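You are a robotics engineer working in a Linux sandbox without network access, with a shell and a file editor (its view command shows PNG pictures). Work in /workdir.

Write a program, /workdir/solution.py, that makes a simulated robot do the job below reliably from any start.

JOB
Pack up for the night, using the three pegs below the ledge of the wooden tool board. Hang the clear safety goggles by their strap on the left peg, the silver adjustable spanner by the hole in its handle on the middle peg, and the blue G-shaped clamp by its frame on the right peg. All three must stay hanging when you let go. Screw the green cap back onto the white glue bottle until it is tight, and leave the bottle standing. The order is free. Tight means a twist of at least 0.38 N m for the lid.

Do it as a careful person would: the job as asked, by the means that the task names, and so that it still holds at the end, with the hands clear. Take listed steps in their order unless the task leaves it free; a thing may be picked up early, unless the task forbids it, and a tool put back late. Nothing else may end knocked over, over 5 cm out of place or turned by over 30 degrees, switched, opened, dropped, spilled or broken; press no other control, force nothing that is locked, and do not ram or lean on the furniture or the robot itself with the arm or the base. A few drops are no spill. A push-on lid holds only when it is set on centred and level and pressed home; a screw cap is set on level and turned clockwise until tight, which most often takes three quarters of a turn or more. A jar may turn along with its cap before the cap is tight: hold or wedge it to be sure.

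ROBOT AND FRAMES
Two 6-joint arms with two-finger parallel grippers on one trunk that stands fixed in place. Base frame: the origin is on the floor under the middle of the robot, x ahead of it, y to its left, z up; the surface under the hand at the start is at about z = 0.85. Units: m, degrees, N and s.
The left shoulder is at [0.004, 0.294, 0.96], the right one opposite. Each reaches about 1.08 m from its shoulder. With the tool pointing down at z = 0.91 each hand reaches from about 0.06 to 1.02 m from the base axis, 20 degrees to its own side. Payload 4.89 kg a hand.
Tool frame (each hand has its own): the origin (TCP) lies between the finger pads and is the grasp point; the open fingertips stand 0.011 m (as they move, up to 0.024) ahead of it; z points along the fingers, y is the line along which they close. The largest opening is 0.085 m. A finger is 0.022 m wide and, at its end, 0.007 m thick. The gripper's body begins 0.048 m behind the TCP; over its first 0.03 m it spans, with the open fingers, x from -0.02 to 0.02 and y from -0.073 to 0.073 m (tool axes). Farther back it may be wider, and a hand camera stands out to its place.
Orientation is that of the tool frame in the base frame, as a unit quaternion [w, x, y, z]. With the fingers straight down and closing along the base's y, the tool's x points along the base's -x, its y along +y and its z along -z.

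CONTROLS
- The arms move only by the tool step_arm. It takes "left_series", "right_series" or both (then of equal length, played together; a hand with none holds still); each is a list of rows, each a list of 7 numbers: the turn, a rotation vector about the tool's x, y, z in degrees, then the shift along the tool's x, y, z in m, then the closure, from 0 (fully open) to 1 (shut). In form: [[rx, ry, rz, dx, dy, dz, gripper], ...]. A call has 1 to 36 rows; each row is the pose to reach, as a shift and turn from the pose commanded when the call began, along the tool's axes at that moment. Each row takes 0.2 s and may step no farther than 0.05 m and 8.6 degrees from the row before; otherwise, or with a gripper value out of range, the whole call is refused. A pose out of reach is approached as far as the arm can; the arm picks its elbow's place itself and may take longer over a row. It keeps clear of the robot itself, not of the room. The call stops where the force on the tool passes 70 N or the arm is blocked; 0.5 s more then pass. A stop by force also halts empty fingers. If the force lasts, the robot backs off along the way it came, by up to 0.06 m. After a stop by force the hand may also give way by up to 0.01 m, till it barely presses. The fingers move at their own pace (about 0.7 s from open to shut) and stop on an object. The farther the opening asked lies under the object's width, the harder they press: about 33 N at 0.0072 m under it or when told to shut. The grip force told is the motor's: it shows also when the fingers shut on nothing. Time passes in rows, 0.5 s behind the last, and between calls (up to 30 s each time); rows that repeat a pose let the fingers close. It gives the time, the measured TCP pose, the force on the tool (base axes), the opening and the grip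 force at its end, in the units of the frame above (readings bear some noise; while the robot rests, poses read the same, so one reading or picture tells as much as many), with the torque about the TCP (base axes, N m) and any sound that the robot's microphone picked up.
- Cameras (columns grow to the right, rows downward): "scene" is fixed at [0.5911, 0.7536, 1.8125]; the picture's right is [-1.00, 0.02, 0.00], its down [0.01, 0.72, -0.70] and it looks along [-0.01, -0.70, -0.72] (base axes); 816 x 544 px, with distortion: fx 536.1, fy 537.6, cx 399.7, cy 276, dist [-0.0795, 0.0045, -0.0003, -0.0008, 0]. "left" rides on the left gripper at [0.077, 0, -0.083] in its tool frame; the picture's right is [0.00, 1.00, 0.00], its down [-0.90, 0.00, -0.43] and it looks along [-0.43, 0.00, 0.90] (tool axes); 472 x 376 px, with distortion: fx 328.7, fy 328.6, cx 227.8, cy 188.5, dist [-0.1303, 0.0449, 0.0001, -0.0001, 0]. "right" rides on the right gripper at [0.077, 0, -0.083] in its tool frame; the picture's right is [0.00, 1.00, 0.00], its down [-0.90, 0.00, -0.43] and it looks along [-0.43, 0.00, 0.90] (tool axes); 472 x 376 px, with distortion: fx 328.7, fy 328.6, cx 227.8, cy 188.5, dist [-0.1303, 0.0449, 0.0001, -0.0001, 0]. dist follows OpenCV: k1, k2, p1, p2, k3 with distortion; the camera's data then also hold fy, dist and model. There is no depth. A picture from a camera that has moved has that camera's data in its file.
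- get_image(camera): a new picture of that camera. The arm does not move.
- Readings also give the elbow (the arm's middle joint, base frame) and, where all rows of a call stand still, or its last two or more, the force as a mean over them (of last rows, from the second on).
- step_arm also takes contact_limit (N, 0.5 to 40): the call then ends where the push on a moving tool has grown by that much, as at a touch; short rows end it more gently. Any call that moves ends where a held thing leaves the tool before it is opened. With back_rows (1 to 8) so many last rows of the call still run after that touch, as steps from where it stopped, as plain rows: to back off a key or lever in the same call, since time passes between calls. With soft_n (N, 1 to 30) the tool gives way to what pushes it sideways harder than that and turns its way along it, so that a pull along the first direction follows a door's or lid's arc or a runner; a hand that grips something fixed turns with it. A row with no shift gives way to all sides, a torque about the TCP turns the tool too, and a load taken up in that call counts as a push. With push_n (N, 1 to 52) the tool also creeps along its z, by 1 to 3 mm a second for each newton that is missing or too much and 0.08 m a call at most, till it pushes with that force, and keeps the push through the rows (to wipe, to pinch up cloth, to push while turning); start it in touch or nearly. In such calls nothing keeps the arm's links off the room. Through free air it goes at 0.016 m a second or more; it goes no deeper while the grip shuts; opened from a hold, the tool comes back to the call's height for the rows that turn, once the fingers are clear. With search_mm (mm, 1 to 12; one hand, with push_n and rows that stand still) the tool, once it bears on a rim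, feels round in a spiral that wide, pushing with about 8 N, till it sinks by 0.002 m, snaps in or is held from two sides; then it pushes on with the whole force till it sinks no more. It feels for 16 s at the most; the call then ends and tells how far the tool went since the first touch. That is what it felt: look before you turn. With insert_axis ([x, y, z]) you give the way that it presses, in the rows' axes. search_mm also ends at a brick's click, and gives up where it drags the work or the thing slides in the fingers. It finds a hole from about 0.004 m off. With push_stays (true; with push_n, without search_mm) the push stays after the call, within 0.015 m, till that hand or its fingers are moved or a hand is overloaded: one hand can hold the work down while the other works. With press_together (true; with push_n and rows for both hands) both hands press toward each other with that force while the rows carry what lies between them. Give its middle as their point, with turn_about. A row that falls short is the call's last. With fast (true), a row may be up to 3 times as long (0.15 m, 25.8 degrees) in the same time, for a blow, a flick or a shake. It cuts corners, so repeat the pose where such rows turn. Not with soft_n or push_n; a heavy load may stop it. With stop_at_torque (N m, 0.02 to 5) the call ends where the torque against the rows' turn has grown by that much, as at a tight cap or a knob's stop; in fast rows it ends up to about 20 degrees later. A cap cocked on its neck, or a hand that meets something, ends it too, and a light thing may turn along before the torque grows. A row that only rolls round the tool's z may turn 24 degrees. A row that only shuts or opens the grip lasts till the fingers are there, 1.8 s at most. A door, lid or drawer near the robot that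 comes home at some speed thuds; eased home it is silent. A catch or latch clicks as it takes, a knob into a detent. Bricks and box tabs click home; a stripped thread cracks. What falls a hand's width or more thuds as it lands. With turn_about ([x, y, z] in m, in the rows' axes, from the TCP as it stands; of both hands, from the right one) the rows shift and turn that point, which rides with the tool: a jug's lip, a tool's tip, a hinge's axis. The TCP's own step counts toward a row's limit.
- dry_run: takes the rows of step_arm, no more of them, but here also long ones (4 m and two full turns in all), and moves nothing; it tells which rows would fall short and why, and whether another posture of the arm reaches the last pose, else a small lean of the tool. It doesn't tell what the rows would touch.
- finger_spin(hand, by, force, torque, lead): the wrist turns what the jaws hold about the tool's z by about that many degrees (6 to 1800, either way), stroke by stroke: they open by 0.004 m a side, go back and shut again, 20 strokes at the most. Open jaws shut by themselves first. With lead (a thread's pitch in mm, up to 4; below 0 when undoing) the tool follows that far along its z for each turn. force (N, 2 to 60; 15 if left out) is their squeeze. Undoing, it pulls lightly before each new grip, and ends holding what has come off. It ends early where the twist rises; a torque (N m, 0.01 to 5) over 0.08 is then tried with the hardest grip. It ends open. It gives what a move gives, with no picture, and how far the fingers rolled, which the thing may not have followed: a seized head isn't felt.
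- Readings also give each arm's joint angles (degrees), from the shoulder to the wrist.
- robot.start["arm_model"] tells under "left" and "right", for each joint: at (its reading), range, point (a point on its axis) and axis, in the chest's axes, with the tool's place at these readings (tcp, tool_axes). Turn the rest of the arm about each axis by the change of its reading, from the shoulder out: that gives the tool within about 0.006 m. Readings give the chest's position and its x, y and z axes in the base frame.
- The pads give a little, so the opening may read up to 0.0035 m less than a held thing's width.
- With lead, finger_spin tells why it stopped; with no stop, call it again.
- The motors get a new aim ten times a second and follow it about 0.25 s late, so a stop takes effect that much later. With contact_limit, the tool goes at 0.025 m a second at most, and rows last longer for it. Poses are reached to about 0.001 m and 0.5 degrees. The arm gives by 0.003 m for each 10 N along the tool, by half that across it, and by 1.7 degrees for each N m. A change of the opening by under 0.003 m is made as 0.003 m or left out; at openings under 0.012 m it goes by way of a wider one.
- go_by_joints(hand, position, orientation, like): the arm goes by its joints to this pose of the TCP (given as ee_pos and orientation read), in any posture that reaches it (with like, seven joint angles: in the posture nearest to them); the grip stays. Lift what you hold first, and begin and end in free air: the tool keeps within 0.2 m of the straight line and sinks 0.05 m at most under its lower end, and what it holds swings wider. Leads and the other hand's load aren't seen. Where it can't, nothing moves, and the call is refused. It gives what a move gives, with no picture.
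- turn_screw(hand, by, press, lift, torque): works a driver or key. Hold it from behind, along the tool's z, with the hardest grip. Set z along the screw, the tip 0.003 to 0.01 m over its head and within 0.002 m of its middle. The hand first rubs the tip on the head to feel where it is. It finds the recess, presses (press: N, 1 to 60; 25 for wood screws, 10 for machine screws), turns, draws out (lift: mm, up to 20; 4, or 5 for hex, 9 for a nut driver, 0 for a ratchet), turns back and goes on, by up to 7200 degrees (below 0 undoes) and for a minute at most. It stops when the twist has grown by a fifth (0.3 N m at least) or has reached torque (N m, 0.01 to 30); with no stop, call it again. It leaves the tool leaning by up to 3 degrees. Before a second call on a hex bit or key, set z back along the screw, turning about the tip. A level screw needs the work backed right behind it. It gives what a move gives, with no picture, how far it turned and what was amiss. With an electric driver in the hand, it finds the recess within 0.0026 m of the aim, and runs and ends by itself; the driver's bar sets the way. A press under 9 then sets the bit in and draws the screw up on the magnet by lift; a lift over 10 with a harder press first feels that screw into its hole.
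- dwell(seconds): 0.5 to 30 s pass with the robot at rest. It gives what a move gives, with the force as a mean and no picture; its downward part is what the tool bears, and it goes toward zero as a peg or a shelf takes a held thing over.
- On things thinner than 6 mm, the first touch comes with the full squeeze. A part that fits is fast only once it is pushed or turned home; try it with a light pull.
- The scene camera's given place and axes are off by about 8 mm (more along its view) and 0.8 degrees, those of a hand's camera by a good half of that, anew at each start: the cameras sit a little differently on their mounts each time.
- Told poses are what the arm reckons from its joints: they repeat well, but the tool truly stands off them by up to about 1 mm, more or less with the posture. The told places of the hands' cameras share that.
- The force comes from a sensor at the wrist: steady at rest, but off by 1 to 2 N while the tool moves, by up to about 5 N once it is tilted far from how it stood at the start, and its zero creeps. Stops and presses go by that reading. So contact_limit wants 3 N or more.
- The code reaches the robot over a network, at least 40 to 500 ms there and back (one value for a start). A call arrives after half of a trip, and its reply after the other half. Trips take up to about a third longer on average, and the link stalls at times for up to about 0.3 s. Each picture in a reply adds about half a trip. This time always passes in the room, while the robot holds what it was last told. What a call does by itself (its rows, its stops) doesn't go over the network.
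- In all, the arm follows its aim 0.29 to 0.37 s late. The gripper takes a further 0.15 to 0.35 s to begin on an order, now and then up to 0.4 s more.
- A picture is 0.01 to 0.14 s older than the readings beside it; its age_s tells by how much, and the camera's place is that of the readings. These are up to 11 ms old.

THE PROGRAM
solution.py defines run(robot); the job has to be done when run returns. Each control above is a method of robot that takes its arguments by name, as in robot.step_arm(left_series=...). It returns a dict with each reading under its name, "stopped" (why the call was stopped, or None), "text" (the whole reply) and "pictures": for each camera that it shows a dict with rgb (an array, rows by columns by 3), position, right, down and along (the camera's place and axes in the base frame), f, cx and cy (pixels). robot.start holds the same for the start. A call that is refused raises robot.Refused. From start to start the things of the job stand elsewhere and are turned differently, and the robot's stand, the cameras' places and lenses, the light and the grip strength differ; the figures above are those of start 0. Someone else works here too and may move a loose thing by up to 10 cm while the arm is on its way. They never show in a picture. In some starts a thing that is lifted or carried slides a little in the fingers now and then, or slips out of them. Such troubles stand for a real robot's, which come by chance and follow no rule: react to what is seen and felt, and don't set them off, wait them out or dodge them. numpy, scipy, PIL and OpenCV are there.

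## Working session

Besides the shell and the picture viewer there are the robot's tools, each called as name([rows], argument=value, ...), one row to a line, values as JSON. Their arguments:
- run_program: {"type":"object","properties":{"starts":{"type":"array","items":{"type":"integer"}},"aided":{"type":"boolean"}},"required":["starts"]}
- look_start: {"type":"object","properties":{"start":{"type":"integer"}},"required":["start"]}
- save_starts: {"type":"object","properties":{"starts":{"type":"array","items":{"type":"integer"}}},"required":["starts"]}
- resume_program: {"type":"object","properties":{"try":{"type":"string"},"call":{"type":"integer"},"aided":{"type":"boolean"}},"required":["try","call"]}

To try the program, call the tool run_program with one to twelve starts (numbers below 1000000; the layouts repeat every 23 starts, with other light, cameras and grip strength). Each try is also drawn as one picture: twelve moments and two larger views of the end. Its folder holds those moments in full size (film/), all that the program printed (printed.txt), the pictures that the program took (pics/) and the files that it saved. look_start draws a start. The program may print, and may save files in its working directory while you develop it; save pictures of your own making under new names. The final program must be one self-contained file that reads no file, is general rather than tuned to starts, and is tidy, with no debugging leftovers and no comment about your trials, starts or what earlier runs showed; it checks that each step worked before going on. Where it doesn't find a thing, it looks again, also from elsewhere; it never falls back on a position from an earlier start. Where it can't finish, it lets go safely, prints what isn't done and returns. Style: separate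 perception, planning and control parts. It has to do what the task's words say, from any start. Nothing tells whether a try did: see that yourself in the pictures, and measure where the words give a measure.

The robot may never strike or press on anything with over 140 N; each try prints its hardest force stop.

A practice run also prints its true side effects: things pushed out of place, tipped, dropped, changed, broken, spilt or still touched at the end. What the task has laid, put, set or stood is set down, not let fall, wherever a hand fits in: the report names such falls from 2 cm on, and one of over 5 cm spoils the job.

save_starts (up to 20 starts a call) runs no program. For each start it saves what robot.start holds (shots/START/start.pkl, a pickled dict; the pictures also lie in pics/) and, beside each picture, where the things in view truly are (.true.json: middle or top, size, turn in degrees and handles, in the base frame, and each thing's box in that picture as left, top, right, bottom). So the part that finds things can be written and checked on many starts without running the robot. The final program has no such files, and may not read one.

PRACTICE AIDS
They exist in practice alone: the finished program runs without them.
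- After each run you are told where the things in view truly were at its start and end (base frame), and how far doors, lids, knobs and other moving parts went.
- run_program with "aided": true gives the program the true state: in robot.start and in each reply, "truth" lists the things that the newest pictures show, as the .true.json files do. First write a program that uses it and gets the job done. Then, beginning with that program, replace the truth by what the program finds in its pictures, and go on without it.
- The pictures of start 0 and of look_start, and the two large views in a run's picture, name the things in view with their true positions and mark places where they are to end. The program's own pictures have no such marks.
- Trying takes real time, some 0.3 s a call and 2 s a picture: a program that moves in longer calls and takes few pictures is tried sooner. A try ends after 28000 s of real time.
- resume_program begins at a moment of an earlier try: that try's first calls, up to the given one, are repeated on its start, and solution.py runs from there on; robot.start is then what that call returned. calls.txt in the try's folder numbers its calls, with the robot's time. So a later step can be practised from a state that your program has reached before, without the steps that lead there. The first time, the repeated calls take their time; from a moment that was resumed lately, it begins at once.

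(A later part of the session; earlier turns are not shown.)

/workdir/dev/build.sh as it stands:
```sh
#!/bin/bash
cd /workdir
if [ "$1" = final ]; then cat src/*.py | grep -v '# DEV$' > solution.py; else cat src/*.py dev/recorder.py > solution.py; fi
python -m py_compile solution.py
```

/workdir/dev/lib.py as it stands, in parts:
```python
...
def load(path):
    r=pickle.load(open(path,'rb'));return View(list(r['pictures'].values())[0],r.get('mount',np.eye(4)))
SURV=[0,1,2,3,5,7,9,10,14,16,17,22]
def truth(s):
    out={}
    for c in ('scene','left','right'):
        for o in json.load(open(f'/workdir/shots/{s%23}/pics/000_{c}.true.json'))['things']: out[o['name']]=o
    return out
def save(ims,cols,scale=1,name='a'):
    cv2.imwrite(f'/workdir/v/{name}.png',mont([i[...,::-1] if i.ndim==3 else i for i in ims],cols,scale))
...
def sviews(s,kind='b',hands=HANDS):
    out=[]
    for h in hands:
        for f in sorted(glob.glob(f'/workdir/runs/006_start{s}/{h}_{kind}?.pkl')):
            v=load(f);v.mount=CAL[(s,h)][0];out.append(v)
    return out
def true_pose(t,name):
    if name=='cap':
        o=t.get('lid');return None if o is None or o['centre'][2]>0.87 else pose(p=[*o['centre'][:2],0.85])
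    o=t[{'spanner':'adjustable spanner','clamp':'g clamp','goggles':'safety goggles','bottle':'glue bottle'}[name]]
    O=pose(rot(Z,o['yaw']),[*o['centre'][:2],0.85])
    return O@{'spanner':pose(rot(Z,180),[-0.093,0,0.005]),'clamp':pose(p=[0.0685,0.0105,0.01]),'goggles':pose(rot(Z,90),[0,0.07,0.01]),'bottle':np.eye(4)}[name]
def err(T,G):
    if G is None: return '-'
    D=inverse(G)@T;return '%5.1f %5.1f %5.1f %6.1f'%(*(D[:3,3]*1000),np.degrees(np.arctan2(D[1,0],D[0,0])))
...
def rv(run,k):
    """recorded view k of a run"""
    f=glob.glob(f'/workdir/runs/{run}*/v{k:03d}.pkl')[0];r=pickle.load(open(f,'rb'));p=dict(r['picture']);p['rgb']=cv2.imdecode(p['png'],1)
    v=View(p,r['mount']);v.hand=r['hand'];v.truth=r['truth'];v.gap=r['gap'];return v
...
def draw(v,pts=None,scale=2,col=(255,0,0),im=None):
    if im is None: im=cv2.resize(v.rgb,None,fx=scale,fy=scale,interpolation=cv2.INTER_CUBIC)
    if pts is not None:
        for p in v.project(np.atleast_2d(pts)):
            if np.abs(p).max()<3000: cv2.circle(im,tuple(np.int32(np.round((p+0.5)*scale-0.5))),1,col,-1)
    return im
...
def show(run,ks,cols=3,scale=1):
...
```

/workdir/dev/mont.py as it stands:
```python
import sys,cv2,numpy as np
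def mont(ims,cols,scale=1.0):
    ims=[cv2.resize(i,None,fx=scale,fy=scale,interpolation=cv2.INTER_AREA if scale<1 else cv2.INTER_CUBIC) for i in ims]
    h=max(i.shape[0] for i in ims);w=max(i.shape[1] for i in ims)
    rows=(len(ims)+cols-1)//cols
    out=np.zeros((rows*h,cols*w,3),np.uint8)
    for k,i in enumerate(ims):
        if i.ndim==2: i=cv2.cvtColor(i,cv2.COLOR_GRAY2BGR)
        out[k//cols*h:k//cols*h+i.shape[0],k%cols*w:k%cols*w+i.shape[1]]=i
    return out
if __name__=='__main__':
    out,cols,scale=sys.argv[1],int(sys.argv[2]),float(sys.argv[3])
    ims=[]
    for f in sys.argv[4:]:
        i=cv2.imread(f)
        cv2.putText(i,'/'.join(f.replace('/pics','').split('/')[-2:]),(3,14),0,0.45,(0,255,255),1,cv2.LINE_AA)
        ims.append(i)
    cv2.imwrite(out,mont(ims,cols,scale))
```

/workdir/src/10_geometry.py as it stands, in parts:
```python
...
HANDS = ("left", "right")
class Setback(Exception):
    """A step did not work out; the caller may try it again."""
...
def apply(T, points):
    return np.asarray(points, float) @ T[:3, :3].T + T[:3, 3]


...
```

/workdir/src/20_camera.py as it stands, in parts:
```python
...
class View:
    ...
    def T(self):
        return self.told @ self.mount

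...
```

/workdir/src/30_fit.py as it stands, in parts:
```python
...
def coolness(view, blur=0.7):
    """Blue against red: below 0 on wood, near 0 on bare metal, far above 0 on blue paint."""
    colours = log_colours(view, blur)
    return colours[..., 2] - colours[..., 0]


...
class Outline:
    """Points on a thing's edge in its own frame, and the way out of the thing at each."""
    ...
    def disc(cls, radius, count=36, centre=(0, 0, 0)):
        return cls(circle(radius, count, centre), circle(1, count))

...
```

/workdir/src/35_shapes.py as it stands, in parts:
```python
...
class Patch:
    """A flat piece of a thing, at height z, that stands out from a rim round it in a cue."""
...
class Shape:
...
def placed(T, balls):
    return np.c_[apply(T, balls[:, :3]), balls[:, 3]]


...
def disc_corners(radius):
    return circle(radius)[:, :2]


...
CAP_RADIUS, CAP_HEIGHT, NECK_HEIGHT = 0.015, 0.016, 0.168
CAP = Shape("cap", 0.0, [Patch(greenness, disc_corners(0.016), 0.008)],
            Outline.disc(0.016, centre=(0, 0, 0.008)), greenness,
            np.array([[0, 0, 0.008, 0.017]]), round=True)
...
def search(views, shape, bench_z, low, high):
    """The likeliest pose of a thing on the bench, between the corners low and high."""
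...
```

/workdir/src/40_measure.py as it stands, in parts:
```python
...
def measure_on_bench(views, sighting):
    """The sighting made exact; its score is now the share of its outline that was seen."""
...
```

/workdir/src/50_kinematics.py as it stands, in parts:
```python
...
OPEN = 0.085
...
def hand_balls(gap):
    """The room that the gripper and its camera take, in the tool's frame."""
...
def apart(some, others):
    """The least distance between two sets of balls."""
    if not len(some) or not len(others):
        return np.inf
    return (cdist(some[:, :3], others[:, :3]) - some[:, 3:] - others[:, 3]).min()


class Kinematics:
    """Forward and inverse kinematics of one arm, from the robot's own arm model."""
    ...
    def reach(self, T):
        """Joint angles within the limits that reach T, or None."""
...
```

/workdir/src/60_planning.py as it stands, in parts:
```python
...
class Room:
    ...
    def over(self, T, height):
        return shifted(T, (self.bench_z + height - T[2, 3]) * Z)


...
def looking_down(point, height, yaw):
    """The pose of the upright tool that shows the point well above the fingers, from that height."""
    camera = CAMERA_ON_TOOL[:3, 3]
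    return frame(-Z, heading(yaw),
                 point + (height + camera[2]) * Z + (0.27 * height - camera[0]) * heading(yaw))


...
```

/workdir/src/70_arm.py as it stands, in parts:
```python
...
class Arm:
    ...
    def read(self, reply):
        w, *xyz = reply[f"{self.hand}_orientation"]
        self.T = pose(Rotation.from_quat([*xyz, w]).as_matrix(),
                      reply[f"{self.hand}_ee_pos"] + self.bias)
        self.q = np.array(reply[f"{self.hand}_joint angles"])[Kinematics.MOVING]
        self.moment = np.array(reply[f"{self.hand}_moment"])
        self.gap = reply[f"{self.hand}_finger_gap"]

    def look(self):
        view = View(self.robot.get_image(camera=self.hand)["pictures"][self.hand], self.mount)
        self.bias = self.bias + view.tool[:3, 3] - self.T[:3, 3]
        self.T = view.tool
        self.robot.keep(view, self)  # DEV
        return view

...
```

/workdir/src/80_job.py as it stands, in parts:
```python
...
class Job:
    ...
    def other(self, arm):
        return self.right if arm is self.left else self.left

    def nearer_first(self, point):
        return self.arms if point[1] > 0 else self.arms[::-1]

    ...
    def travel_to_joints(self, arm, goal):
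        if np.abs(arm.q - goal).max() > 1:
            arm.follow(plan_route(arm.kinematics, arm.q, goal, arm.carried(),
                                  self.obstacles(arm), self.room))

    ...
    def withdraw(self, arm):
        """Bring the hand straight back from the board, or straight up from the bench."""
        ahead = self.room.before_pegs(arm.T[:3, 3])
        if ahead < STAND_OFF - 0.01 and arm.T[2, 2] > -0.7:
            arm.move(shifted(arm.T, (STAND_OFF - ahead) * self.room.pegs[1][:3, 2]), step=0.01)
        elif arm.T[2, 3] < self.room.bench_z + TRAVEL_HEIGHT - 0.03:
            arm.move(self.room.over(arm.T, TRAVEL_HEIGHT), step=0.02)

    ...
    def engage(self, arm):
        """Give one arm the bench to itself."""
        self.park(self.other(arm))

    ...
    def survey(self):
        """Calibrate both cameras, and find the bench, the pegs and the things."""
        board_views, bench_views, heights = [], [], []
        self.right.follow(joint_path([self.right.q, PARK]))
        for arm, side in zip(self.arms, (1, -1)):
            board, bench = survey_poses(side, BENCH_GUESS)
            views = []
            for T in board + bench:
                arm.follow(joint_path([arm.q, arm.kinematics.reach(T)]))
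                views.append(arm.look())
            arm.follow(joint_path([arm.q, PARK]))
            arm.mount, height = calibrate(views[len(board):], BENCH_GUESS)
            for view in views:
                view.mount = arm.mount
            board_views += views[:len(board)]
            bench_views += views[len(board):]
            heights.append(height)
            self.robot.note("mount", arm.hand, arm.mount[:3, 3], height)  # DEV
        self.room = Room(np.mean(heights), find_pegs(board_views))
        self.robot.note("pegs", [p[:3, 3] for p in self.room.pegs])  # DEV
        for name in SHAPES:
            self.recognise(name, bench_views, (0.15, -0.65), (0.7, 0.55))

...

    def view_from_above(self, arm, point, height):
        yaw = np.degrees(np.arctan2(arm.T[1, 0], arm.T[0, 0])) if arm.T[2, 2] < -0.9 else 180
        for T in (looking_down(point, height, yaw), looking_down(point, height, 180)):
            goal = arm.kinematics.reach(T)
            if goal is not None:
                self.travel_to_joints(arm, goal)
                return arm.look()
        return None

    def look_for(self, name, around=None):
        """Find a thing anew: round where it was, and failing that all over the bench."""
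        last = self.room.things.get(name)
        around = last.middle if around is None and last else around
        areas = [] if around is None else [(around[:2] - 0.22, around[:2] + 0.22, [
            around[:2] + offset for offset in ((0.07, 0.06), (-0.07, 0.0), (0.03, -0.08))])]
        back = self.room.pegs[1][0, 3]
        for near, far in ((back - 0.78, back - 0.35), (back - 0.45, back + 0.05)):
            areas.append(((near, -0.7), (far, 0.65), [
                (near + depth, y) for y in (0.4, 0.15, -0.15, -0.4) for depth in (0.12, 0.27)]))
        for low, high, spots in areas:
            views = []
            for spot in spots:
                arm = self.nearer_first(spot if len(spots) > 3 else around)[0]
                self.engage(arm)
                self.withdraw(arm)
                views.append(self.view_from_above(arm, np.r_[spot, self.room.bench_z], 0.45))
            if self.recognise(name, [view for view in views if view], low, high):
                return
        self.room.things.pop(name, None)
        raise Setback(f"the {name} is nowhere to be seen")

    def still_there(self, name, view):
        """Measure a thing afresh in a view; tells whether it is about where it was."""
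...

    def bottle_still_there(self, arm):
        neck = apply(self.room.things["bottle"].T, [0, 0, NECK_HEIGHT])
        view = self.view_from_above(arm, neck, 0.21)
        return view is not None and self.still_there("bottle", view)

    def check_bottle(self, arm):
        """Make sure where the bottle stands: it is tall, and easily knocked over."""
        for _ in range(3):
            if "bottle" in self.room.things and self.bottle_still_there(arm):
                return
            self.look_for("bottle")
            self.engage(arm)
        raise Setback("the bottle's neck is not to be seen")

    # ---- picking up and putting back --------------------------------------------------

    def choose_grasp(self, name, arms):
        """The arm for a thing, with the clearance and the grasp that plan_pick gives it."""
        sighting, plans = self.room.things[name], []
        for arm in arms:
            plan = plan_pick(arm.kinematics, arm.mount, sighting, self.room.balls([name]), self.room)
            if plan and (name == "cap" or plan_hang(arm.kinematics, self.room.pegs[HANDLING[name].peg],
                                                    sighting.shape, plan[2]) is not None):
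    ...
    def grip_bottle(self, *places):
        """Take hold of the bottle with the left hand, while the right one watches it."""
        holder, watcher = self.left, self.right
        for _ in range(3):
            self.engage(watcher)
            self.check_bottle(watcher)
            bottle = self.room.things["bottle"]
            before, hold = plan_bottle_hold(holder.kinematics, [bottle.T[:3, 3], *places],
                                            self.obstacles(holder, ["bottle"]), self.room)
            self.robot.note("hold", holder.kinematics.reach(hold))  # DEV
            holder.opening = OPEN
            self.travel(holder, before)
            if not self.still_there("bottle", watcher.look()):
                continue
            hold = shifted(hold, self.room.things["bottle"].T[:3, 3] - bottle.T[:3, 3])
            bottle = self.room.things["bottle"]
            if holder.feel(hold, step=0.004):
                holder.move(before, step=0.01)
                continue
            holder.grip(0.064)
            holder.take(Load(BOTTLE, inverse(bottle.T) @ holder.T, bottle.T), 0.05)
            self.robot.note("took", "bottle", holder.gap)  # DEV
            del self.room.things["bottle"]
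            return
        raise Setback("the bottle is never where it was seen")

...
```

```bash
cd /workdir && python - <<'EOF'
import re
p='src/35_shapes.py';s=open(p).read()
s=s.replace('''CAP = Shape("cap", 0.0, [Patch(greenness, disc_corners(0.016), 0.008)],
            Outline.disc(0.016, centre=(0, 0, 0.008)), greenness,''','''CAP = Shape("cap", 0.0, [Patch(greenness, disc_corners(CAP_RADIUS), 0.014)],
            Outline.disc(0.0143, centre=(0, 0, CAP_HEIGHT)), greenness,''')
open(p,'w').write(s)
p='src/80_job.py';s=open(p).read()
a=s.index('    def view_from_above(');b=s.index('    def look_for(')
s=s[:a]+'''    def view_from_above(self, arms, point, height):
        """A view down on a point, by the first of the arms that can get there."""
        for arm in arms:
            upright = arm.T[2, 2] < -0.9
            own = [np.degrees(np.arctan2(arm.T[1, 0], arm.T[0, 0]))] if upright else []
            for yaw in own + [180, 135, 225]:
                goal = arm.kinematics.reach(looking_down(point, height, yaw))
                if goal is not None:
                    self.engage(arm)
                    self.withdraw(arm)
                    self.travel_to_joints(arm, goal)
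                    return arm.look()
        return None

'''+s[b:]
s=s.replace('''            views = []
            for spot in spots:
                arm = self.nearer_first(spot if len(spots) > 3 else around)[0]
                self.engage(arm)
                self.withdraw(arm)
                views.append(self.view_from_above(arm, np.r_[spot, self.room.bench_z], 0.45))
''','''            views = [self.view_from_above(self.nearer_first(spot if len(spots) > 3 else around),
                                          np.r_[spot, self.room.bench_z], 0.45) for spot in spots]
''')
a=s.index('    def bottle_still_there(');b=s.index('    # ---- picking up')
s=s[:a]+'''    def check_bottle(self, arms):
        """Make sure where the bottle stands: it is tall, and easily knocked over."""
        for _ in range(3):
            if "bottle" in self.room.things:
                neck = apply(self.room.things["bottle"].T, [0, 0, NECK_HEIGHT])
                view = self.view_from_above(arms, neck, 0.21)
                if view and self.still_there("bottle", view):
                    return
            self.look_for("bottle")
        raise Setback("the bottle's neck is not to be seen")

'''+s[b:]
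s=s.replace('''            self.engage(arm)
            bottle = self.room.things.get("bottle")
            if bottle is None or apart(bottle.balls, self.room.things[name].balls) < 0.2:
                self.check_bottle(arm)
                arm, margin, coming, grasp = self.choose_grasp(name, arms)
                self.engage(arm)
''','''            bottle, hand = self.room.things.get("bottle"), self.room.things[name].T @ coming
            if bottle is None or apart(bottle.balls, placed(hand, hand_balls(OPEN))) < 0.12:
                self.check_bottle([arm, self.other(arm)])
                arm, margin, coming, grasp = self.choose_grasp(name, arms)
            self.engage(arm)
''')
s=s.replace('''            self.engage(watcher)
            self.check_bottle(watcher)
''','''            self.check_bottle([watcher])
''')
open(p,'w').write(s)
EOF
python - <<'EOF'
exec(open('/workdir/dev/lib.py').read())
st=pickle.load(open('shots/0/start.pkl','rb'))
print(st['arm_model']['left']['range'])
for h in HANDS:
    k=Kinematics(st,h)
    for y in (0.1,0,-0.1,-0.2,-0.28,-0.4):
        print(h,y,[int(k.reach(looking_down(np.array([0.44,y,1.018]),0.21,yaw)) is not None) for yaw in range(0,360,45)])
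for s in SURV:
    vs=sviews(s);sg=search(vs,CAP,0.85,(0.15,-0.65),(0.7,0.55));m=measure_on_bench(vs,sg);print(s,round(sg.score,2),round(m.score,2),err(m.T,true_pose(truth(s),'cap')))
EOF
dev/build.sh
```

```text
[[-170.0, 170.0], [-95.0, 112.0], [0.0, 0.0], [2.0, 164.0], [-66.0, 273.0], [-170.0, 170.0], [-175.0, 175.0]]
left 0.1 [1, 1, 1, 1, 1, 1, 1, 1]
left 0 [1, 1, 1, 1, 1, 1, 1, 1]
left -0.1 [1, 1, 1, 1, 1, 1, 1, 0]
left -0.2 [1, 1, 1, 1, 1, 1, 1, 0]
left -0.28 [1, 0, 0, 0, 0, 1, 1, 0]
left -0.4 [0, 0, 0, 0, 0, 0, 0, 0]
right 0.1 [1, 0, 1, 1, 1, 1, 1, 1]
right 0 [1, 1, 1, 1, 1, 1, 1, 1]
right -0.1 [1, 1, 1, 1, 1, 1, 1, 1]
right -0.2 [1, 1, 1, 1, 1, 1, 1, 1]
right -0.28 [0, 1, 1, 1, 1, 1, 1, 1]
right -0.4 [1, 1, 1, 1, 1, 1, 1, 1]
0 0.93 0.9  -0.5  -0.2   0.0    0.0
1 0.95 0.88   0.9  -0.1   0.0    0.0
2 0.97 0.86 -
3 0.96 0.82   1.6  -1.1   0.0    0.0
5 0.97 0.86 -
7 0.97 0.95  -0.7  -2.3   0.0    0.0
9 0.96 0.87 -
10 0.95 0.95 -
14 0.93 0.95  -1.0  -0.3   0.0    0.0
16 0.98 0.88   1.4  -0.7   0.0    0.0
17 0.95 0.88 -
22 0.95 0.88 -
```

run_program(starts=[1,5,9], aided=true)

```text
start 1: the program ran to its end; ended at 980 s after 513 calls; force stops 0; side effects: none; picture: runs/014_start1/film.png
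truly, at the start (base frame, m): g clamp middle [0.417, -0.41, 0.863], turned 171.0 degrees; right peg top [1.01, -0.2, 1.229], turned -90.0 degrees; adjustable spanner middle [0.43, -0.02, 0.858], turned -90.0 degrees; middle peg top [1.01, 0.05, 1.229], turned -90.0 degrees; safety goggles middle [0.351, 0.278, 0.887], turned 47.0 degrees; left peg top [1.01, 0.3, 1.229], turned -90.0 degrees; glue bottle middle [0.476, -0.211, 0.934], turned -93.0 degrees; lid middle [0.33, -0.15, 0.858], turned -90.0 degrees
truly, at the end (base frame, m): g clamp middle [1.008, -0.206, 1.154], turned -99.0 degrees; right peg top [1.01, -0.2, 1.229], turned -90.0 degrees; adjustable spanner middle [1.0, 0.052, 1.132], turned 162.0 degrees; middle peg top [1.01, 0.05, 1.229], turned -90.0 degrees; safety goggles middle [0.429, 0.261, 0.887], turned 49.0 degrees; left peg top [1.01, 0.3, 1.229], turned -90.0 degrees; glue bottle middle [0.476, -0.211, 0.934], turned -93.0 degrees; lid middle [0.476, -0.211, 1.014], turned -42.0 degrees; right dowel middle [0.62, 0.36, 0.898], slid to 0.0 (shut 0.0, open 0.014); left dowel middle [0.62, 0.5, 0.898], slid to 0.0 (shut 0.0, open 0.014); oak rail middle [0.57, -0.4, 0.865], turned -97.0 degrees; dowelled rail middle [0.62, 0.43, 0.87], turned -90.0 degrees; glue brush middle [0.67, -0.38, 0.857], turned -90.0 degrees; drill feed lever middle [0.724, 0.722, 1.376], turned to -0.0 degrees (shut 0.0, open 100.0); wood shaving middle [0.54, -0.6, 0.852], turned -128.0 degrees
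truly, parts that move: right dowel slides from 0 (shut) to 14 (open) mm: 0 at the start, 0 to 0 on the way, 0 at the end; left dowel slides from 0 (shut) to 14 (open) mm: 0 at the start, 0 to 0 on the way, 0 at the end; drill feed lever turns from 0 (shut) to 100 (open) degrees: -0 at the start, -0 to -0 on the way, -0 at the end; middle bench drawer slides from 0 (shut) to 360 (open) mm: 0 at the start, 0 to 0 on the way, 0 at the end
c100 t201 v44 SETBACK the goggles is never where it was seen
c156 t294 v68 SETBACK the goggles is never where it was seen
c212 t388 v92 SETBACK the goggles is never where it was seen
c268 t483 v116 SETBACK the goggles is never where it was seen
c324 t577 v140 SETBACK the goggles is never where it was seen
c380 t672 v164 SETBACK the goggles is never where it was seen
Not done: the goggles is not hung: the goggles is never where it was seen

start 5: the program ran to its end; ended at 492 s after 266 calls; force stops 0; side effects: none; picture: runs/014_start5/film.png
truly, at the start (base frame, m): g clamp middle [0.39, -0.39, 0.863], turned 123.0 degrees; right peg top [1.01, -0.25, 1.229], turned -90.0 degrees; adjustable spanner middle [0.43, -0.07, 0.858], turned -90.0 degrees; middle peg top [1.01, 0.0, 1.229], turned -90.0 degrees; safety goggles middle [0.344, 0.163, 0.887], turned 83.0 degrees; left peg top [1.01, 0.25, 1.229], turned -90.0 degrees; glue bottle middle [0.48, -0.21, 0.934], turned -90.0 degrees
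truly, at the end (base frame, m): g clamp middle [1.006, -0.257, 1.154], turned -103.0 degrees; right peg top [1.01, -0.25, 1.229], turned -90.0 degrees; adjustable spanner middle [0.999, 0.001, 1.132], turned 137.0 degrees; middle peg top [1.01, 0.0, 1.229], turned -90.0 degrees; safety goggles middle [1.002, 0.249, 1.151], turned -80.0 degrees; left peg top [1.01, 0.25, 1.229], turned -90.0 degrees; glue bottle middle [0.481, -0.21, 0.934], turned -90.0 degrees; lid middle [0.481, -0.21, 1.014], turned -27.0 degrees; right dowel middle [0.62, 0.31, 0.898], slid to 0.0 (shut 0.0, open 0.014); oak rail middle [0.57, -0.45, 0.865], turned -97.0 degrees; dowelled rail middle [0.62, 0.38, 0.87], turned -90.0 degrees; glue brush middle [0.67, -0.43, 0.857], turned -90.0 degrees; walnut board middle [0.6, -0.19, 0.861], turned -82.0 degrees
truly, parts that move: right dowel slides from 0 (shut) to 14 (open) mm: 0 at the start, 0 to 0 on the way, 0 at the end; left dowel slides from 0 (shut) to 14 (open) mm: 0 at the start, 0 to 0 on the way, 0 at the end; middle bench drawer slides from 0 (shut) to 360 (open) mm: 0 at the start, 0 to 0 on the way, 0 at the end
Done.

start 9: the program ran to its end; ended at 616 s after 331 calls; force stops 0; side effects: job card was pushed out of place; picture: runs/014_start9/film.png
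truly, at the start (base frame, m): g clamp middle [0.345, -0.437, 0.863], turned -86.0 degrees; right peg top [1.01, -0.3, 1.229], turned -90.0 degrees; adjustable spanner middle [0.396, -0.067, 0.858], turned -143.0 degrees; middle peg top [1.01, -0.05, 1.229], turned -90.0 degrees; safety goggles middle [0.38, 0.195, 0.887], turned -26.0 degrees; left peg top [1.01, 0.2, 1.229], turned -90.0 degrees; glue bottle middle [0.48, -0.26, 0.934], turned -90.0 degrees
truly, at the end (base frame, m): g clamp middle [1.012, -0.306, 1.154], turned -90.0 degrees; right peg top [1.01, -0.3, 1.229], turned -90.0 degrees; adjustable spanner middle [0.875, 0.042, 0.855], turned -102.0 degrees; middle peg top [1.01, -0.05, 1.229], turned -90.0 degrees; safety goggles middle [1.001, 0.199, 1.151], turned -81.0 degrees; left peg top [1.01, 0.2, 1.229], turned -90.0 degrees; glue bottle middle [0.48, -0.26, 0.934], turned -91.0 degrees; lid middle [0.48, -0.26, 1.014], turned -33.0 degrees; drill guard middle [0.652, 0.702, 1.189], turned to 0.0 degrees (shut 0.0, open 100.0); drill feed lever middle [0.724, 0.622, 1.376], turned to -0.0 degrees (shut 0.0, open 100.0); left dowel middle [0.62, 0.4, 0.898], slid to 0.0 (shut 0.0, open 0.014); drill quill middle [0.7, 0.7, 1.284], slid to -0.0 (shut 0.0, open 0.06); drill chuck middle [0.7, 0.7, 1.192], turned to 0.0 degrees (shut 0.0, open 360.0); right dowel middle [0.62, 0.26, 0.898], slid to 0.0 (shut 0.0, open 0.014); oak rail middle [0.57, -0.5, 0.865], turned -97.0 degrees; dowelled rail middle [0.62, 0.33, 0.87], turned -90.0 degrees
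truly, parts that move: right dowel slides from 0 (shut) to 14 (open) mm: 0 at the start, 0 to 0 on the way, 0 at the end; left dowel slides from 0 (shut) to 14 (open) mm: 0 at the start, 0 to 0 on the way, 0 at the end; drill guard turns from 0 (shut) to 100 (open) degrees: 0 at the start, 0 to 0 on the way, 0 at the end; drill feed lever turns from 0 (shut) to 100 (open) degrees: -0 at the start, -0 to -0 on the way, -0 at the end; drill chuck turns from 0 (shut) to 360 (open) degrees: 0 at the start, 0 to 0 on the way, 0 at the end; drill quill slides from 0 (shut) to 60 (open) mm: -0 at the start, -0 to -0 on the way, -0 at the end
c92 t187 v29 SETBACK the spanner has slipped in the fingers
c125 t251 v38 SETBACK the spanner has slipped in the fingers
c187 t354 v57 SETBACK the spanner has slipped in the fingers
c240 t439 v78 SETBACK there is no free way for the arm
c242 t448 v78 SETBACK there is no free way for the arm
c244 t450 v78 SETBACK there is no free way for the arm
Not done: the spanner is not hung: there is no free way for the arm
```

```bash
cd /workdir; ls -la --time-style=full-iso runs/014*/log.txt runs/014*/v001.pkl
```

```text
-rw-r--r-- 1 agent agent  17201 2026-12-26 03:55:15.585075205 +0000 runs/014_start1/log.txt
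-rw-r--r-- 1 agent agent 223212 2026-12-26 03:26:04.417792061 +0000 runs/014_start1/v001.pkl
-rw-r--r-- 1 agent agent  12903 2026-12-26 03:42:09.333110515 +0000 runs/014_start5/log.txt
-rw-r--r-- 1 agent agent 231873 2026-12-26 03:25:47.280640850 +0000 runs/014_start5/v001.pkl
-rw-r--r-- 1 agent agent  12961 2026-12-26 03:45:44.301100861 +0000 runs/014_start9/log.txt
-rw-r--r-- 1 agent agent 186702 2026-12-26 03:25:55.015528492 +0000 runs/014_start9/v001.pkl
```

```bash
cd /workdir; cut -c1-170 runs/014_start1/log.txt | sed -n 1,42p
```

```text
c0 t0 v0    truth g clamp [ 417. -410.  863.  171.    0.]
c0 t0 v0    truth adjustable spanner [430. -20. 858. -90.   0.]
c0 t0 v0    truth safety goggles [351. 278. 887.  47.   1.]
c0 t0 v0    truth glue bottle [ 476. -211.  934.  -93.    0.]
c0 t0 v0    truth lid [ 330. -150.  858.  -90.    0.]
c21 t45 v9 mount left [ 0.0005  0.0017 -0.0033] 0.8495
c41 t88 v18 mount right [ 0.002   0.0042 -0.0041] 0.8500
c41 t88 v18 pegs [([0.9726, 0.3002, 1.227 ]), ([0.9733, 0.0503, 1.2272]), ([ 0.9731, -0.2003,  1.2278])]
c41 t88 v18 search bottle 0.7312 False @[ 0.477  -0.212   0.8498] 0.0
c41 t88 v18 found bottle 1.0000 @[ 0.4768 -0.2114  0.8498] 0.0
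c41 t88 v18 search cap 0.9512 False @[ 0.33   -0.152   0.8498] 0.0
c41 t88 v18 found cap 0.8776 @[ 0.3308 -0.1503  0.8498] 0.0
c41 t88 v18 search goggles 0.6352 False @[0.303  0.328  0.8598] 135.0
c41 t88 v18 found goggles 0.8387 @[0.2992 0.3283 0.8598] 135.4
c41 t88 v18 search spanner 0.8009 False @[0.429  0.07   0.8548] 90.0
c41 t88 v18 found spanner 0.7214 @[0.4323 0.0749 0.8548] 89.7
c41 t88 v18 search clamp 0.8220 False @[ 0.348  -0.41    0.8598] 170.0
c41 t88 v18 found clamp 0.9564 @[ 0.3476 -0.4104  0.8598] 171.1
c41 t88 v18 plan goggles left 0.0877 True
c44 t110 v19 still goggles 0.3725 0.0019 @[0.2967 0.3283 0.8598] 136.9
c50 t119 v22 search goggles 0.5821 False @[0.291  0.3171 0.8598] 145.0
c50 t119 v22 found goggles 0.1569 @[0.3008 0.3332 0.8598] 131.0
c50 t119 v22 plan goggles left 0.0840 True
c53 t124 v23 still goggles 0.4118 0.0003 @[0.2992 0.332  0.8598] 132.9
c59 t133 v26 search goggles 0.6019 False @[0.2894 0.316  0.8598] 145.0
c59 t133 v26 found goggles 0.2026 @[0.2983 0.3306 0.8598] 134.0
c59 t133 v26 plan goggles left 0.0846 True
c62 t139 v27 still goggles 0.4510 0.0022 @[0.2974 0.3265 0.8598] 137.8
c64 t142 v28 still goggles 0.9268 0.0007 @[0.2983 0.3267 0.8598] 136.7
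c65 t145 v28    truth safety goggles [429. 261. 887.  49.   1.]
c66 t145 v29 still goggles 0.0000 0.0000 @[0.2983 0.3267 0.8598] 136.7
c73 t157 v32 search goggles 0.5496 False @[0.3629 0.2894 0.8598] 155.0
c73 t157 v32 found goggles 0.2810 @[0.3719 0.3048 0.8598] 142.6
c73 t157 v32 plan goggles left 0.1559 True
c76 t163 v33 still goggles 0.3725 0.0021 @[0.3719 0.3076 0.8598] 141.4
c82 t172 v36 search goggles 0.6089 False @[0.3684 0.299  0.8598] 145.0
c82 t172 v36 found goggles 0.1830 @[0.3759 0.3127 0.8598] 135.2
c82 t172 v36 plan goggles left 0.1661 True
c85 t178 v37 still goggles 0.3529 0.0025 @[0.3742 0.3145 0.8598] 135.0
c91 t186 v40 search goggles 0.5952 False @[0.3675 0.3013 0.8598] 145.0
c91 t186 v40 found goggles 0.1699 @[0.3768 0.3147 0.8598] 133.6
c91 t186 v40 plan goggles left 0.1680 True
```

```bash
cd /workdir; grep -n -i -E "spanner|SETBACK|stopped|sound|thread|miss|went" runs/014_start9/log.txt | cut -c1-230 | head -90
```

```text
2:c0 t0 v0    truth adjustable spanner [ 396.  -67.  858. -143.    0.]
15:c41 t72 v18 search spanner 0.7327 False @[ 0.468 -0.017  0.855] 35.0
16:c41 t72 v18 found spanner 0.7329 @[ 0.4725 -0.0109  0.855 ] 36.4
43:c78 t162 v26 plan spanner left 0.1158 True
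44:c82 t170 v27 still spanner 0.7744 0.0019 @[ 0.4709 -0.0119  0.855 ] 36.9
45:c84 t173 v28 still spanner 0.8560 0.0006 @[ 0.4702 -0.0116  0.855 ] 37.4
46:c86 t175 v29 still spanner 0.8557 0.0011 @[ 0.4698 -0.012   0.855 ] 36.9
47:c88 t180 v29 touch spanner True [ 0.0002 -0.0002  0.0001]
48:c90 t182 v29 took spanner 0.0216
49:c91 t184 v29    truth adjustable spanner [ 396.  -66.  888. -143.    0.]
50:c92 t187 v29    truth adjustable spanner [ 395.  -56.  859. -160.    1.]
51:c92 t187 v29    stopped stopped in row 12 (left hand): the held thing left the tool; the commanded pose is now the measured one
52:c92 t187 v29    sound thud
53:c92 t187 v29 SETBACK the spanner has slipped in the fingers
55:c97 t198 v30 plan spanner left 0.1141 True
56:c101 t206 v31 still spanner 0.3450 0.0028 @[ 0.4722 -0.0201  0.8553] 32.4
57:c108 t219 v34 search spanner 0.6767 False @[ 0.4775 -0.0236  0.855 ] 20.0
58:c108 t219 v34 found spanner 0.8610 @[ 0.4845 -0.0231  0.855 ] 20.1
60:c110 t224 v35 plan spanner right 0.0854 True
61:c114 t233 v36 still spanner 0.8650 0.0020 @[ 0.4833 -0.025   0.855 ] 19.8
62:c116 t236 v37 still spanner 0.7266 0.0016 @[ 0.4851 -0.0255  0.855 ] 19.2
63:c118 t238 v38 still spanner 0.7320 0.0028 @[ 0.4819 -0.0244  0.855 ] 19.9
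64:c120 t242 v38 touch spanner True [ 0.0006 -0.0004  0.0014]
65:c122 t245 v38 took spanner 0.0216
66:c123 t246 v38    truth adjustable spanner [ 395.  -56.  887. -160.    0.]
67:c124 t250 v38    truth adjustable spanner [ 395.  -57. 1171. -160.    0.]
68:c124 t250 v38 hang spanner right [ 0. -0.  8.] [ 17.7498  62.4218  43.0869 197.5267 106.8963 171.4449]
69:c125 t251 v38    truth adjustable spanner [ 426.  -37.  858. -178.    0.]
70:c125 t251 v38    stopped stopped in row 5 (right hand): the held thing left the tool; the commanded pose is now the measured one
71:c125 t251 v38    sound thud
72:c125 t251 v38 SETBACK the spanner has slipped in the fingers
74:c129 t256 v39 plan spanner right 0.0877 True
75:c132 t260 v40 still spanner 0.3316 0.0122 @[ 0.478  -0.0334  0.8562] 10.3
76:c139 t272 v43 search spanner 0.7535 False @[ 0.5159 -0.0389  0.855 ] 0.0
77:c139 t272 v43 found spanner 0.7985 @[ 0.5192 -0.0356  0.855 ] 1.6
79:c141 t276 v44 plan spanner right 0.0742 True
80:c145 t284 v45 still spanner 0.8900 0.0003 @[ 0.5189 -0.0356  0.855 ] 1.6
81:c147 t287 v46 still spanner 0.9370 0.0015 @[ 0.5176 -0.0349  0.855 ] 2.4
82:c149 t289 v47 still spanner 0.8182 0.0004 @[ 0.5178 -0.0349  0.855 ] 2.2
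83:c151 t293 v47 touch spanner True [0.0003 0.0002 0.0011]
84:c153 t296 v47 took spanner 0.0216
85:c154 t297 v47    truth adjustable spanner [ 425.  -39.  887. -178.    0.]
86:c155 t300 v47    truth adjustable spanner [ 425.  -39. 1170. -178.    0.]
87:c155 t300 v47 hang spanner right [ 0. -0.  8.] [ 17.7498  62.4218  43.0869 197.5267 106.8963 171.4449]
88:c156 t306 v47    truth adjustable spanner [ 729.   28. 1191.   32.   53.]
89:c157 t312 v47    truth adjustable spanner [ 816.  -37. 1158.  -97.   85.]
90:c158 t314 v47    truth adjustable spanner [ 818.  -43. 1151.  -94.   89.]
91:c160 t314 v48 inhand spanner 0.8854 [ 0.0054 -0.0016 -0.01  ] [ -0.0155 -13.8261   0.8856] 0.0216 @[ 0.8184 -0.0308  1.2433] 135.1
92:c160 t314 v48 hang spanner right [-0. -0. -5.] [  19.1706   55.5437   46.8165  179.9371  108.1941 -170.073 ]
93:c161 t321 v48    truth adjustable spanner [ 818.  -35. 1206.  -70.   87.]
94:c162 t327 v48    truth adjustable spanner [ 803.  -14. 1155.  119.   78.]
95:c163 t329 v48    truth adjustable spanner [ 803.  -19. 1152.  157.   76.]
96:c165 t330 v49 inhand spanner 0.9286 [-0.0016  0.0017 -0.0015] [-0.1497 -0.4049 -1.4682] 0.0216 @[ 0.8244 -0.0299  1.2428] -55.9
97:c166 t332 v49    truth adjustable spanner [ 920.  -70. 1141.  163.   76.]
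98:c168 t334 v50 inhand spanner 0.8878 [-0.     -0.0001 -0.0001] [-0.0306  0.2345 -0.078 ] 0.0216 @[ 0.9427 -0.0783  1.2309] -44.8
99:c169 t335 v50    truth adjustable spanner [ 921.  -14. 1141.  162.   76.]
100:c171 t337 v51 inhand spanner 0.9592 [ 0.0002 -0.     -0.0001] [-0.0198 -0.6998  0.0925] 0.0216 @[ 0.943  -0.0228  1.231 ] -48.7
101:c171 t337 v51 thread [([ 0.0035, -0.0378,  0.1029]), ([ 0.0034, -0.0375,  0.1022])] [-0.0034 -0.0008  0.0005]
102:c171 t337 v51 miss [ 0.0154 -0.0284 -0.0011]
103:c172 t340 v51    truth adjustable spanner [ 937.  -42. 1137.  160.   77.]
104:c173 t340 v52 miss [-0.0001 -0.     -0.0005]
105:c175 t341 v53 miss [ 0.     -0.0002  0.0003]
106:c177 t342 v54 miss [ 0.     -0.0002  0.0003]
107:c179 t343 v55 miss [ 0.     -0.0002  0.0003]
108:c182 t348 v56    truth adjustable spanner [ 943.  -42. 1137.  159.   78.]
109:c182 t348 v56 went True -0.0055
110:c183 t349 v56    truth adjustable spanner [ 924.  -43. 1138.  159.   78.]
111:c184 t350 v56    truth adjustable spanner [ 921.  -70. 1138.  161.   78.]
112:c186 t352 v57 inhand spanner 0.8105 [ 0.0037 -0.0002 -0.0005] [-0.0361  0.0177  0.1766] 0.0208 @[ 0.9415 -0.0776  1.2268] -43.9
113:c187 t354 v57    truth adjustable spanner [ 909.   39.  880. -103.  126.]
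114:c187 t354 v57    stopped stopped in row 4 (right hand): the held thing left the tool; the commanded pose is now the measured one
115:c187 t354 v57    sound thud
116:c187 t354 v57 SETBACK the spanner has slipped in the fingers
117:c188 t355 v57    truth adjustable spanner [ 875.   42.  855. -102.  177.]
119:c193 t366 v58 plan spanner right 0.0758 True
120:c197 t374 v59 still spanner 0.2464 0.0124 @[ 0.5263 -0.0295  0.8563] 0.1
121:c203 t380 v62 search spanner 0.4835 False @[ 0.1912 -0.2502  0.855 ] 85.0
122:c222 t411 v70 search spanner 0.4497 False @[ 0.2288 -0.592   0.855 ] -95.0
123:c240 t439 v78 search spanner 0.5363 True @[ 0.8498 -0.274   0.855 ] 90.0
124:c240 t439 v78 found spanner 0.5634 @[ 0.851  -0.2698  0.855 ] 90.1
125:c240 t439 v78 plan spanner right 0.1555 True
126:c240 t439 v78 SETBACK there is no free way for the arm
127:c242 t448 v78 plan spanner right 0.1555 True
128:c242 t448 v78 SETBACK there is no free way for the arm
129:c244 t450 v78 plan spanner right 0.1555 True
130:c244 t450 v78 SETBACK there is no free way for the arm
182:c318 t590 v93    stopped stopped in row 15 (right hand): the torque grew by the amount asked; the commanded pose is now the measured one
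```

```bash
cd /workdir; python - <<'EOF'
exec(open('/workdir/dev/lib.py').read())
show('014_start9',[29,47,48,49,51,57],3,1)
EOF
grep -n -i -E "spanner|SETBACK|stopped|sound|thread|miss|went" runs/014_start5/log.txt | cut -c1-200 | sed -n 4,45p
```

```text
43:c77 t155 v26 plan spanner right 0.0673 True
44:c80 t160 v27 still spanner 0.7398 0.0033 @[0.4335 0.02   0.8553] 89.5
45:c82 t162 v28 still spanner 0.8583 0.0008 @[0.434  0.0202 0.8553] 89.6
46:c83 t164 v28    truth adjustable spanner [479. -40. 858. -79.   0.]
47:c84 t164 v28    truth adjustable spanner [482. -38. 858. -78.   0.]
48:c84 t164 v29 still spanner 0.2222 0.0020 @[0.4297 0.0202 0.8553] 92.8
49:c91 t173 v32 search spanner 0.7436 False @[0.4652 0.0473 0.8553] 100.0
50:c91 t173 v32 found spanner 0.7349 @[0.4641 0.0507 0.8553] 101.9
52:c93 t176 v33 plan spanner right 0.0442 True
53:c96 t180 v34 still spanner 0.7487 0.0017 @[0.4659 0.0496 0.8553] 101.6
54:c98 t182 v35 still spanner 0.8672 0.0014 @[0.4665 0.0509 0.8553] 101.5
55:c100 t184 v36 still spanner 0.8367 0.0005 @[0.4655 0.0503 0.8553] 102.1
56:c102 t189 v36 touch spanner True [ 0.0007 -0.      0.0016]
57:c104 t192 v36 took spanner 0.0217
58:c105 t194 v36    truth adjustable spanner [482. -38. 887. -78.   1.]
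59:c106 t197 v36    truth adjustable spanner [ 482.  -37. 1170.  -78.    1.]
60:c106 t197 v36 hang spanner right [ 0. -0.  8.] [ 21.2541  67.7684  32.5041 192.345  110.6375 171.2989]
61:c107 t201 v36    truth adjustable spanner [ 814.    8. 1151. -118.   86.]
62:c109 t202 v37 inhand spanner 0.9255 [ 0.0057 -0.0016 -0.0107] [ -0.0025 -10.3995   0.5024] 0.0217 @[0.8233 0.0181 1.2416] 122.3
63:c109 t202 v37 hang spanner right [-0.  0. -5.] [  22.8327   62.0672   36.5146  179.5042  112.6005 -170.9418]
64:c110 t209 v37    truth adjustable spanner [ 811.   16. 1199. -110.   93.]
65:c111 t215 v37    truth adjustable spanner [ 801.   38. 1155.  120.   76.]
66:c112 t217 v37    truth adjustable spanner [ 799.   33. 1153.  158.   75.]
67:c114 t218 v38 inhand spanner 0.9787 [0.     0.0016 0.0005] [-0.0889 -0.0317 -1.3446] 0.0217 @[0.8232 0.0187 1.2417] -52.4
68:c115 t220 v38    truth adjustable spanner [ 918.  -20. 1142.  163.   75.]
69:c117 t222 v39 inhand spanner 0.9681 [-0.     -0.0001  0.0002] [-0.      0.2468  0.0859] 0.0217 @[ 0.9431 -0.0301  1.2317] -41.1
70:c118 t223 v39    truth adjustable spanner [ 919.   37. 1141.  162.   76.]
71:c120 t224 v40 inhand spanner 0.9468 [-0.      0.     -0.0002] [-0.0222  0.0461 -0.0249] 0.0217 @[0.9433 0.0263 1.2307] -45.7
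72:c120 t224 v40 thread [([ 0.0017, -0.0359,  0.1092]), ([ 0.0017, -0.036 ,  0.1094])] [-0.001  -0.0008 -0.0002]
73:c120 t224 v40 miss [ 0.0178 -0.029  -0.0013]
74:c121 t228 v40    truth adjustable spanner [ 936.    8. 1140.  162.   76.]
75:c122 t228 v41 miss [ 0.0003 -0.0002  0.0003]
76:c124 t229 v42 miss [ 0.0001 -0.0002 -0.0001]
77:c125 t236 v42    truth adjustable spanner [ 957.    7. 1139.  162.   76.]
78:c126 t237 v42    truth adjustable spanner [ 960.    8. 1138.  162.   75.]
79:c126 t237 v42 went True 0.0125
80:c127 t240 v42    truth adjustable spanner [ 922.    8. 1142.  162.   76.]
81:c128 t241 v42    truth adjustable spanner [ 918.  -20. 1141.  164.   76.]
82:c130 t242 v43 inhand spanner 0.9468 [ 0.0001 -0.0001  0.    ] [-0.0048 -0.0552  0.1443] 0.0217 @[ 0.9428 -0.0293  1.2304] -41.9
83:c131 t244 v43    truth adjustable spanner [ 920.   37. 1142.  162.   76.]
84:c133 t245 v44 inhand spanner 0.9681 [ 0.0002  0.0002 -0.0003] [-0.0493 -0.5022 -0.1768] 0.0217 @[0.943  0.0265 1.232 ] -52.1
85:c133 t245 v44 thread [([ 0.0017, -0.036 ,  0.1093]), ([ 0.0017, -0.0358,  0.1091])] [-0.0009 -0.0008 -0.0005]
```

View /workdir/v/a.png

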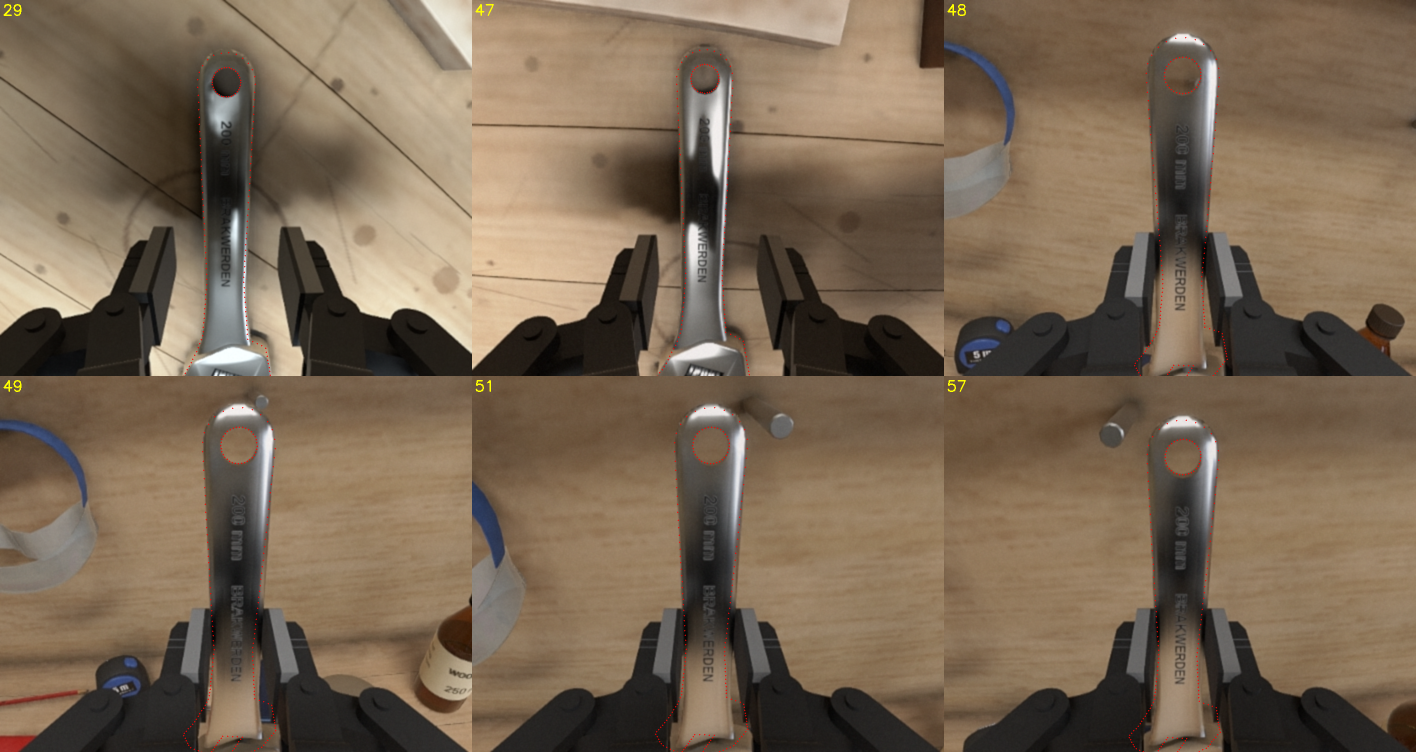

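```bash
cd /workdir; python - <<'EOF'
exec(open('/workdir/dev/lib.py').read())
ims=[]
for k in (19,21,28):
    v=rv('014_start1',k);im=draw(v,None,1)
    ims.append(im)
for k in (19,21,28):
    v=rv('014_start1',k);c=coolness(v)
    ims.append(np.dstack([np.uint8(np.clip(c*200+128,0,255))]*3))
save(ims,3)
EOF
```

```text
(no output)
```

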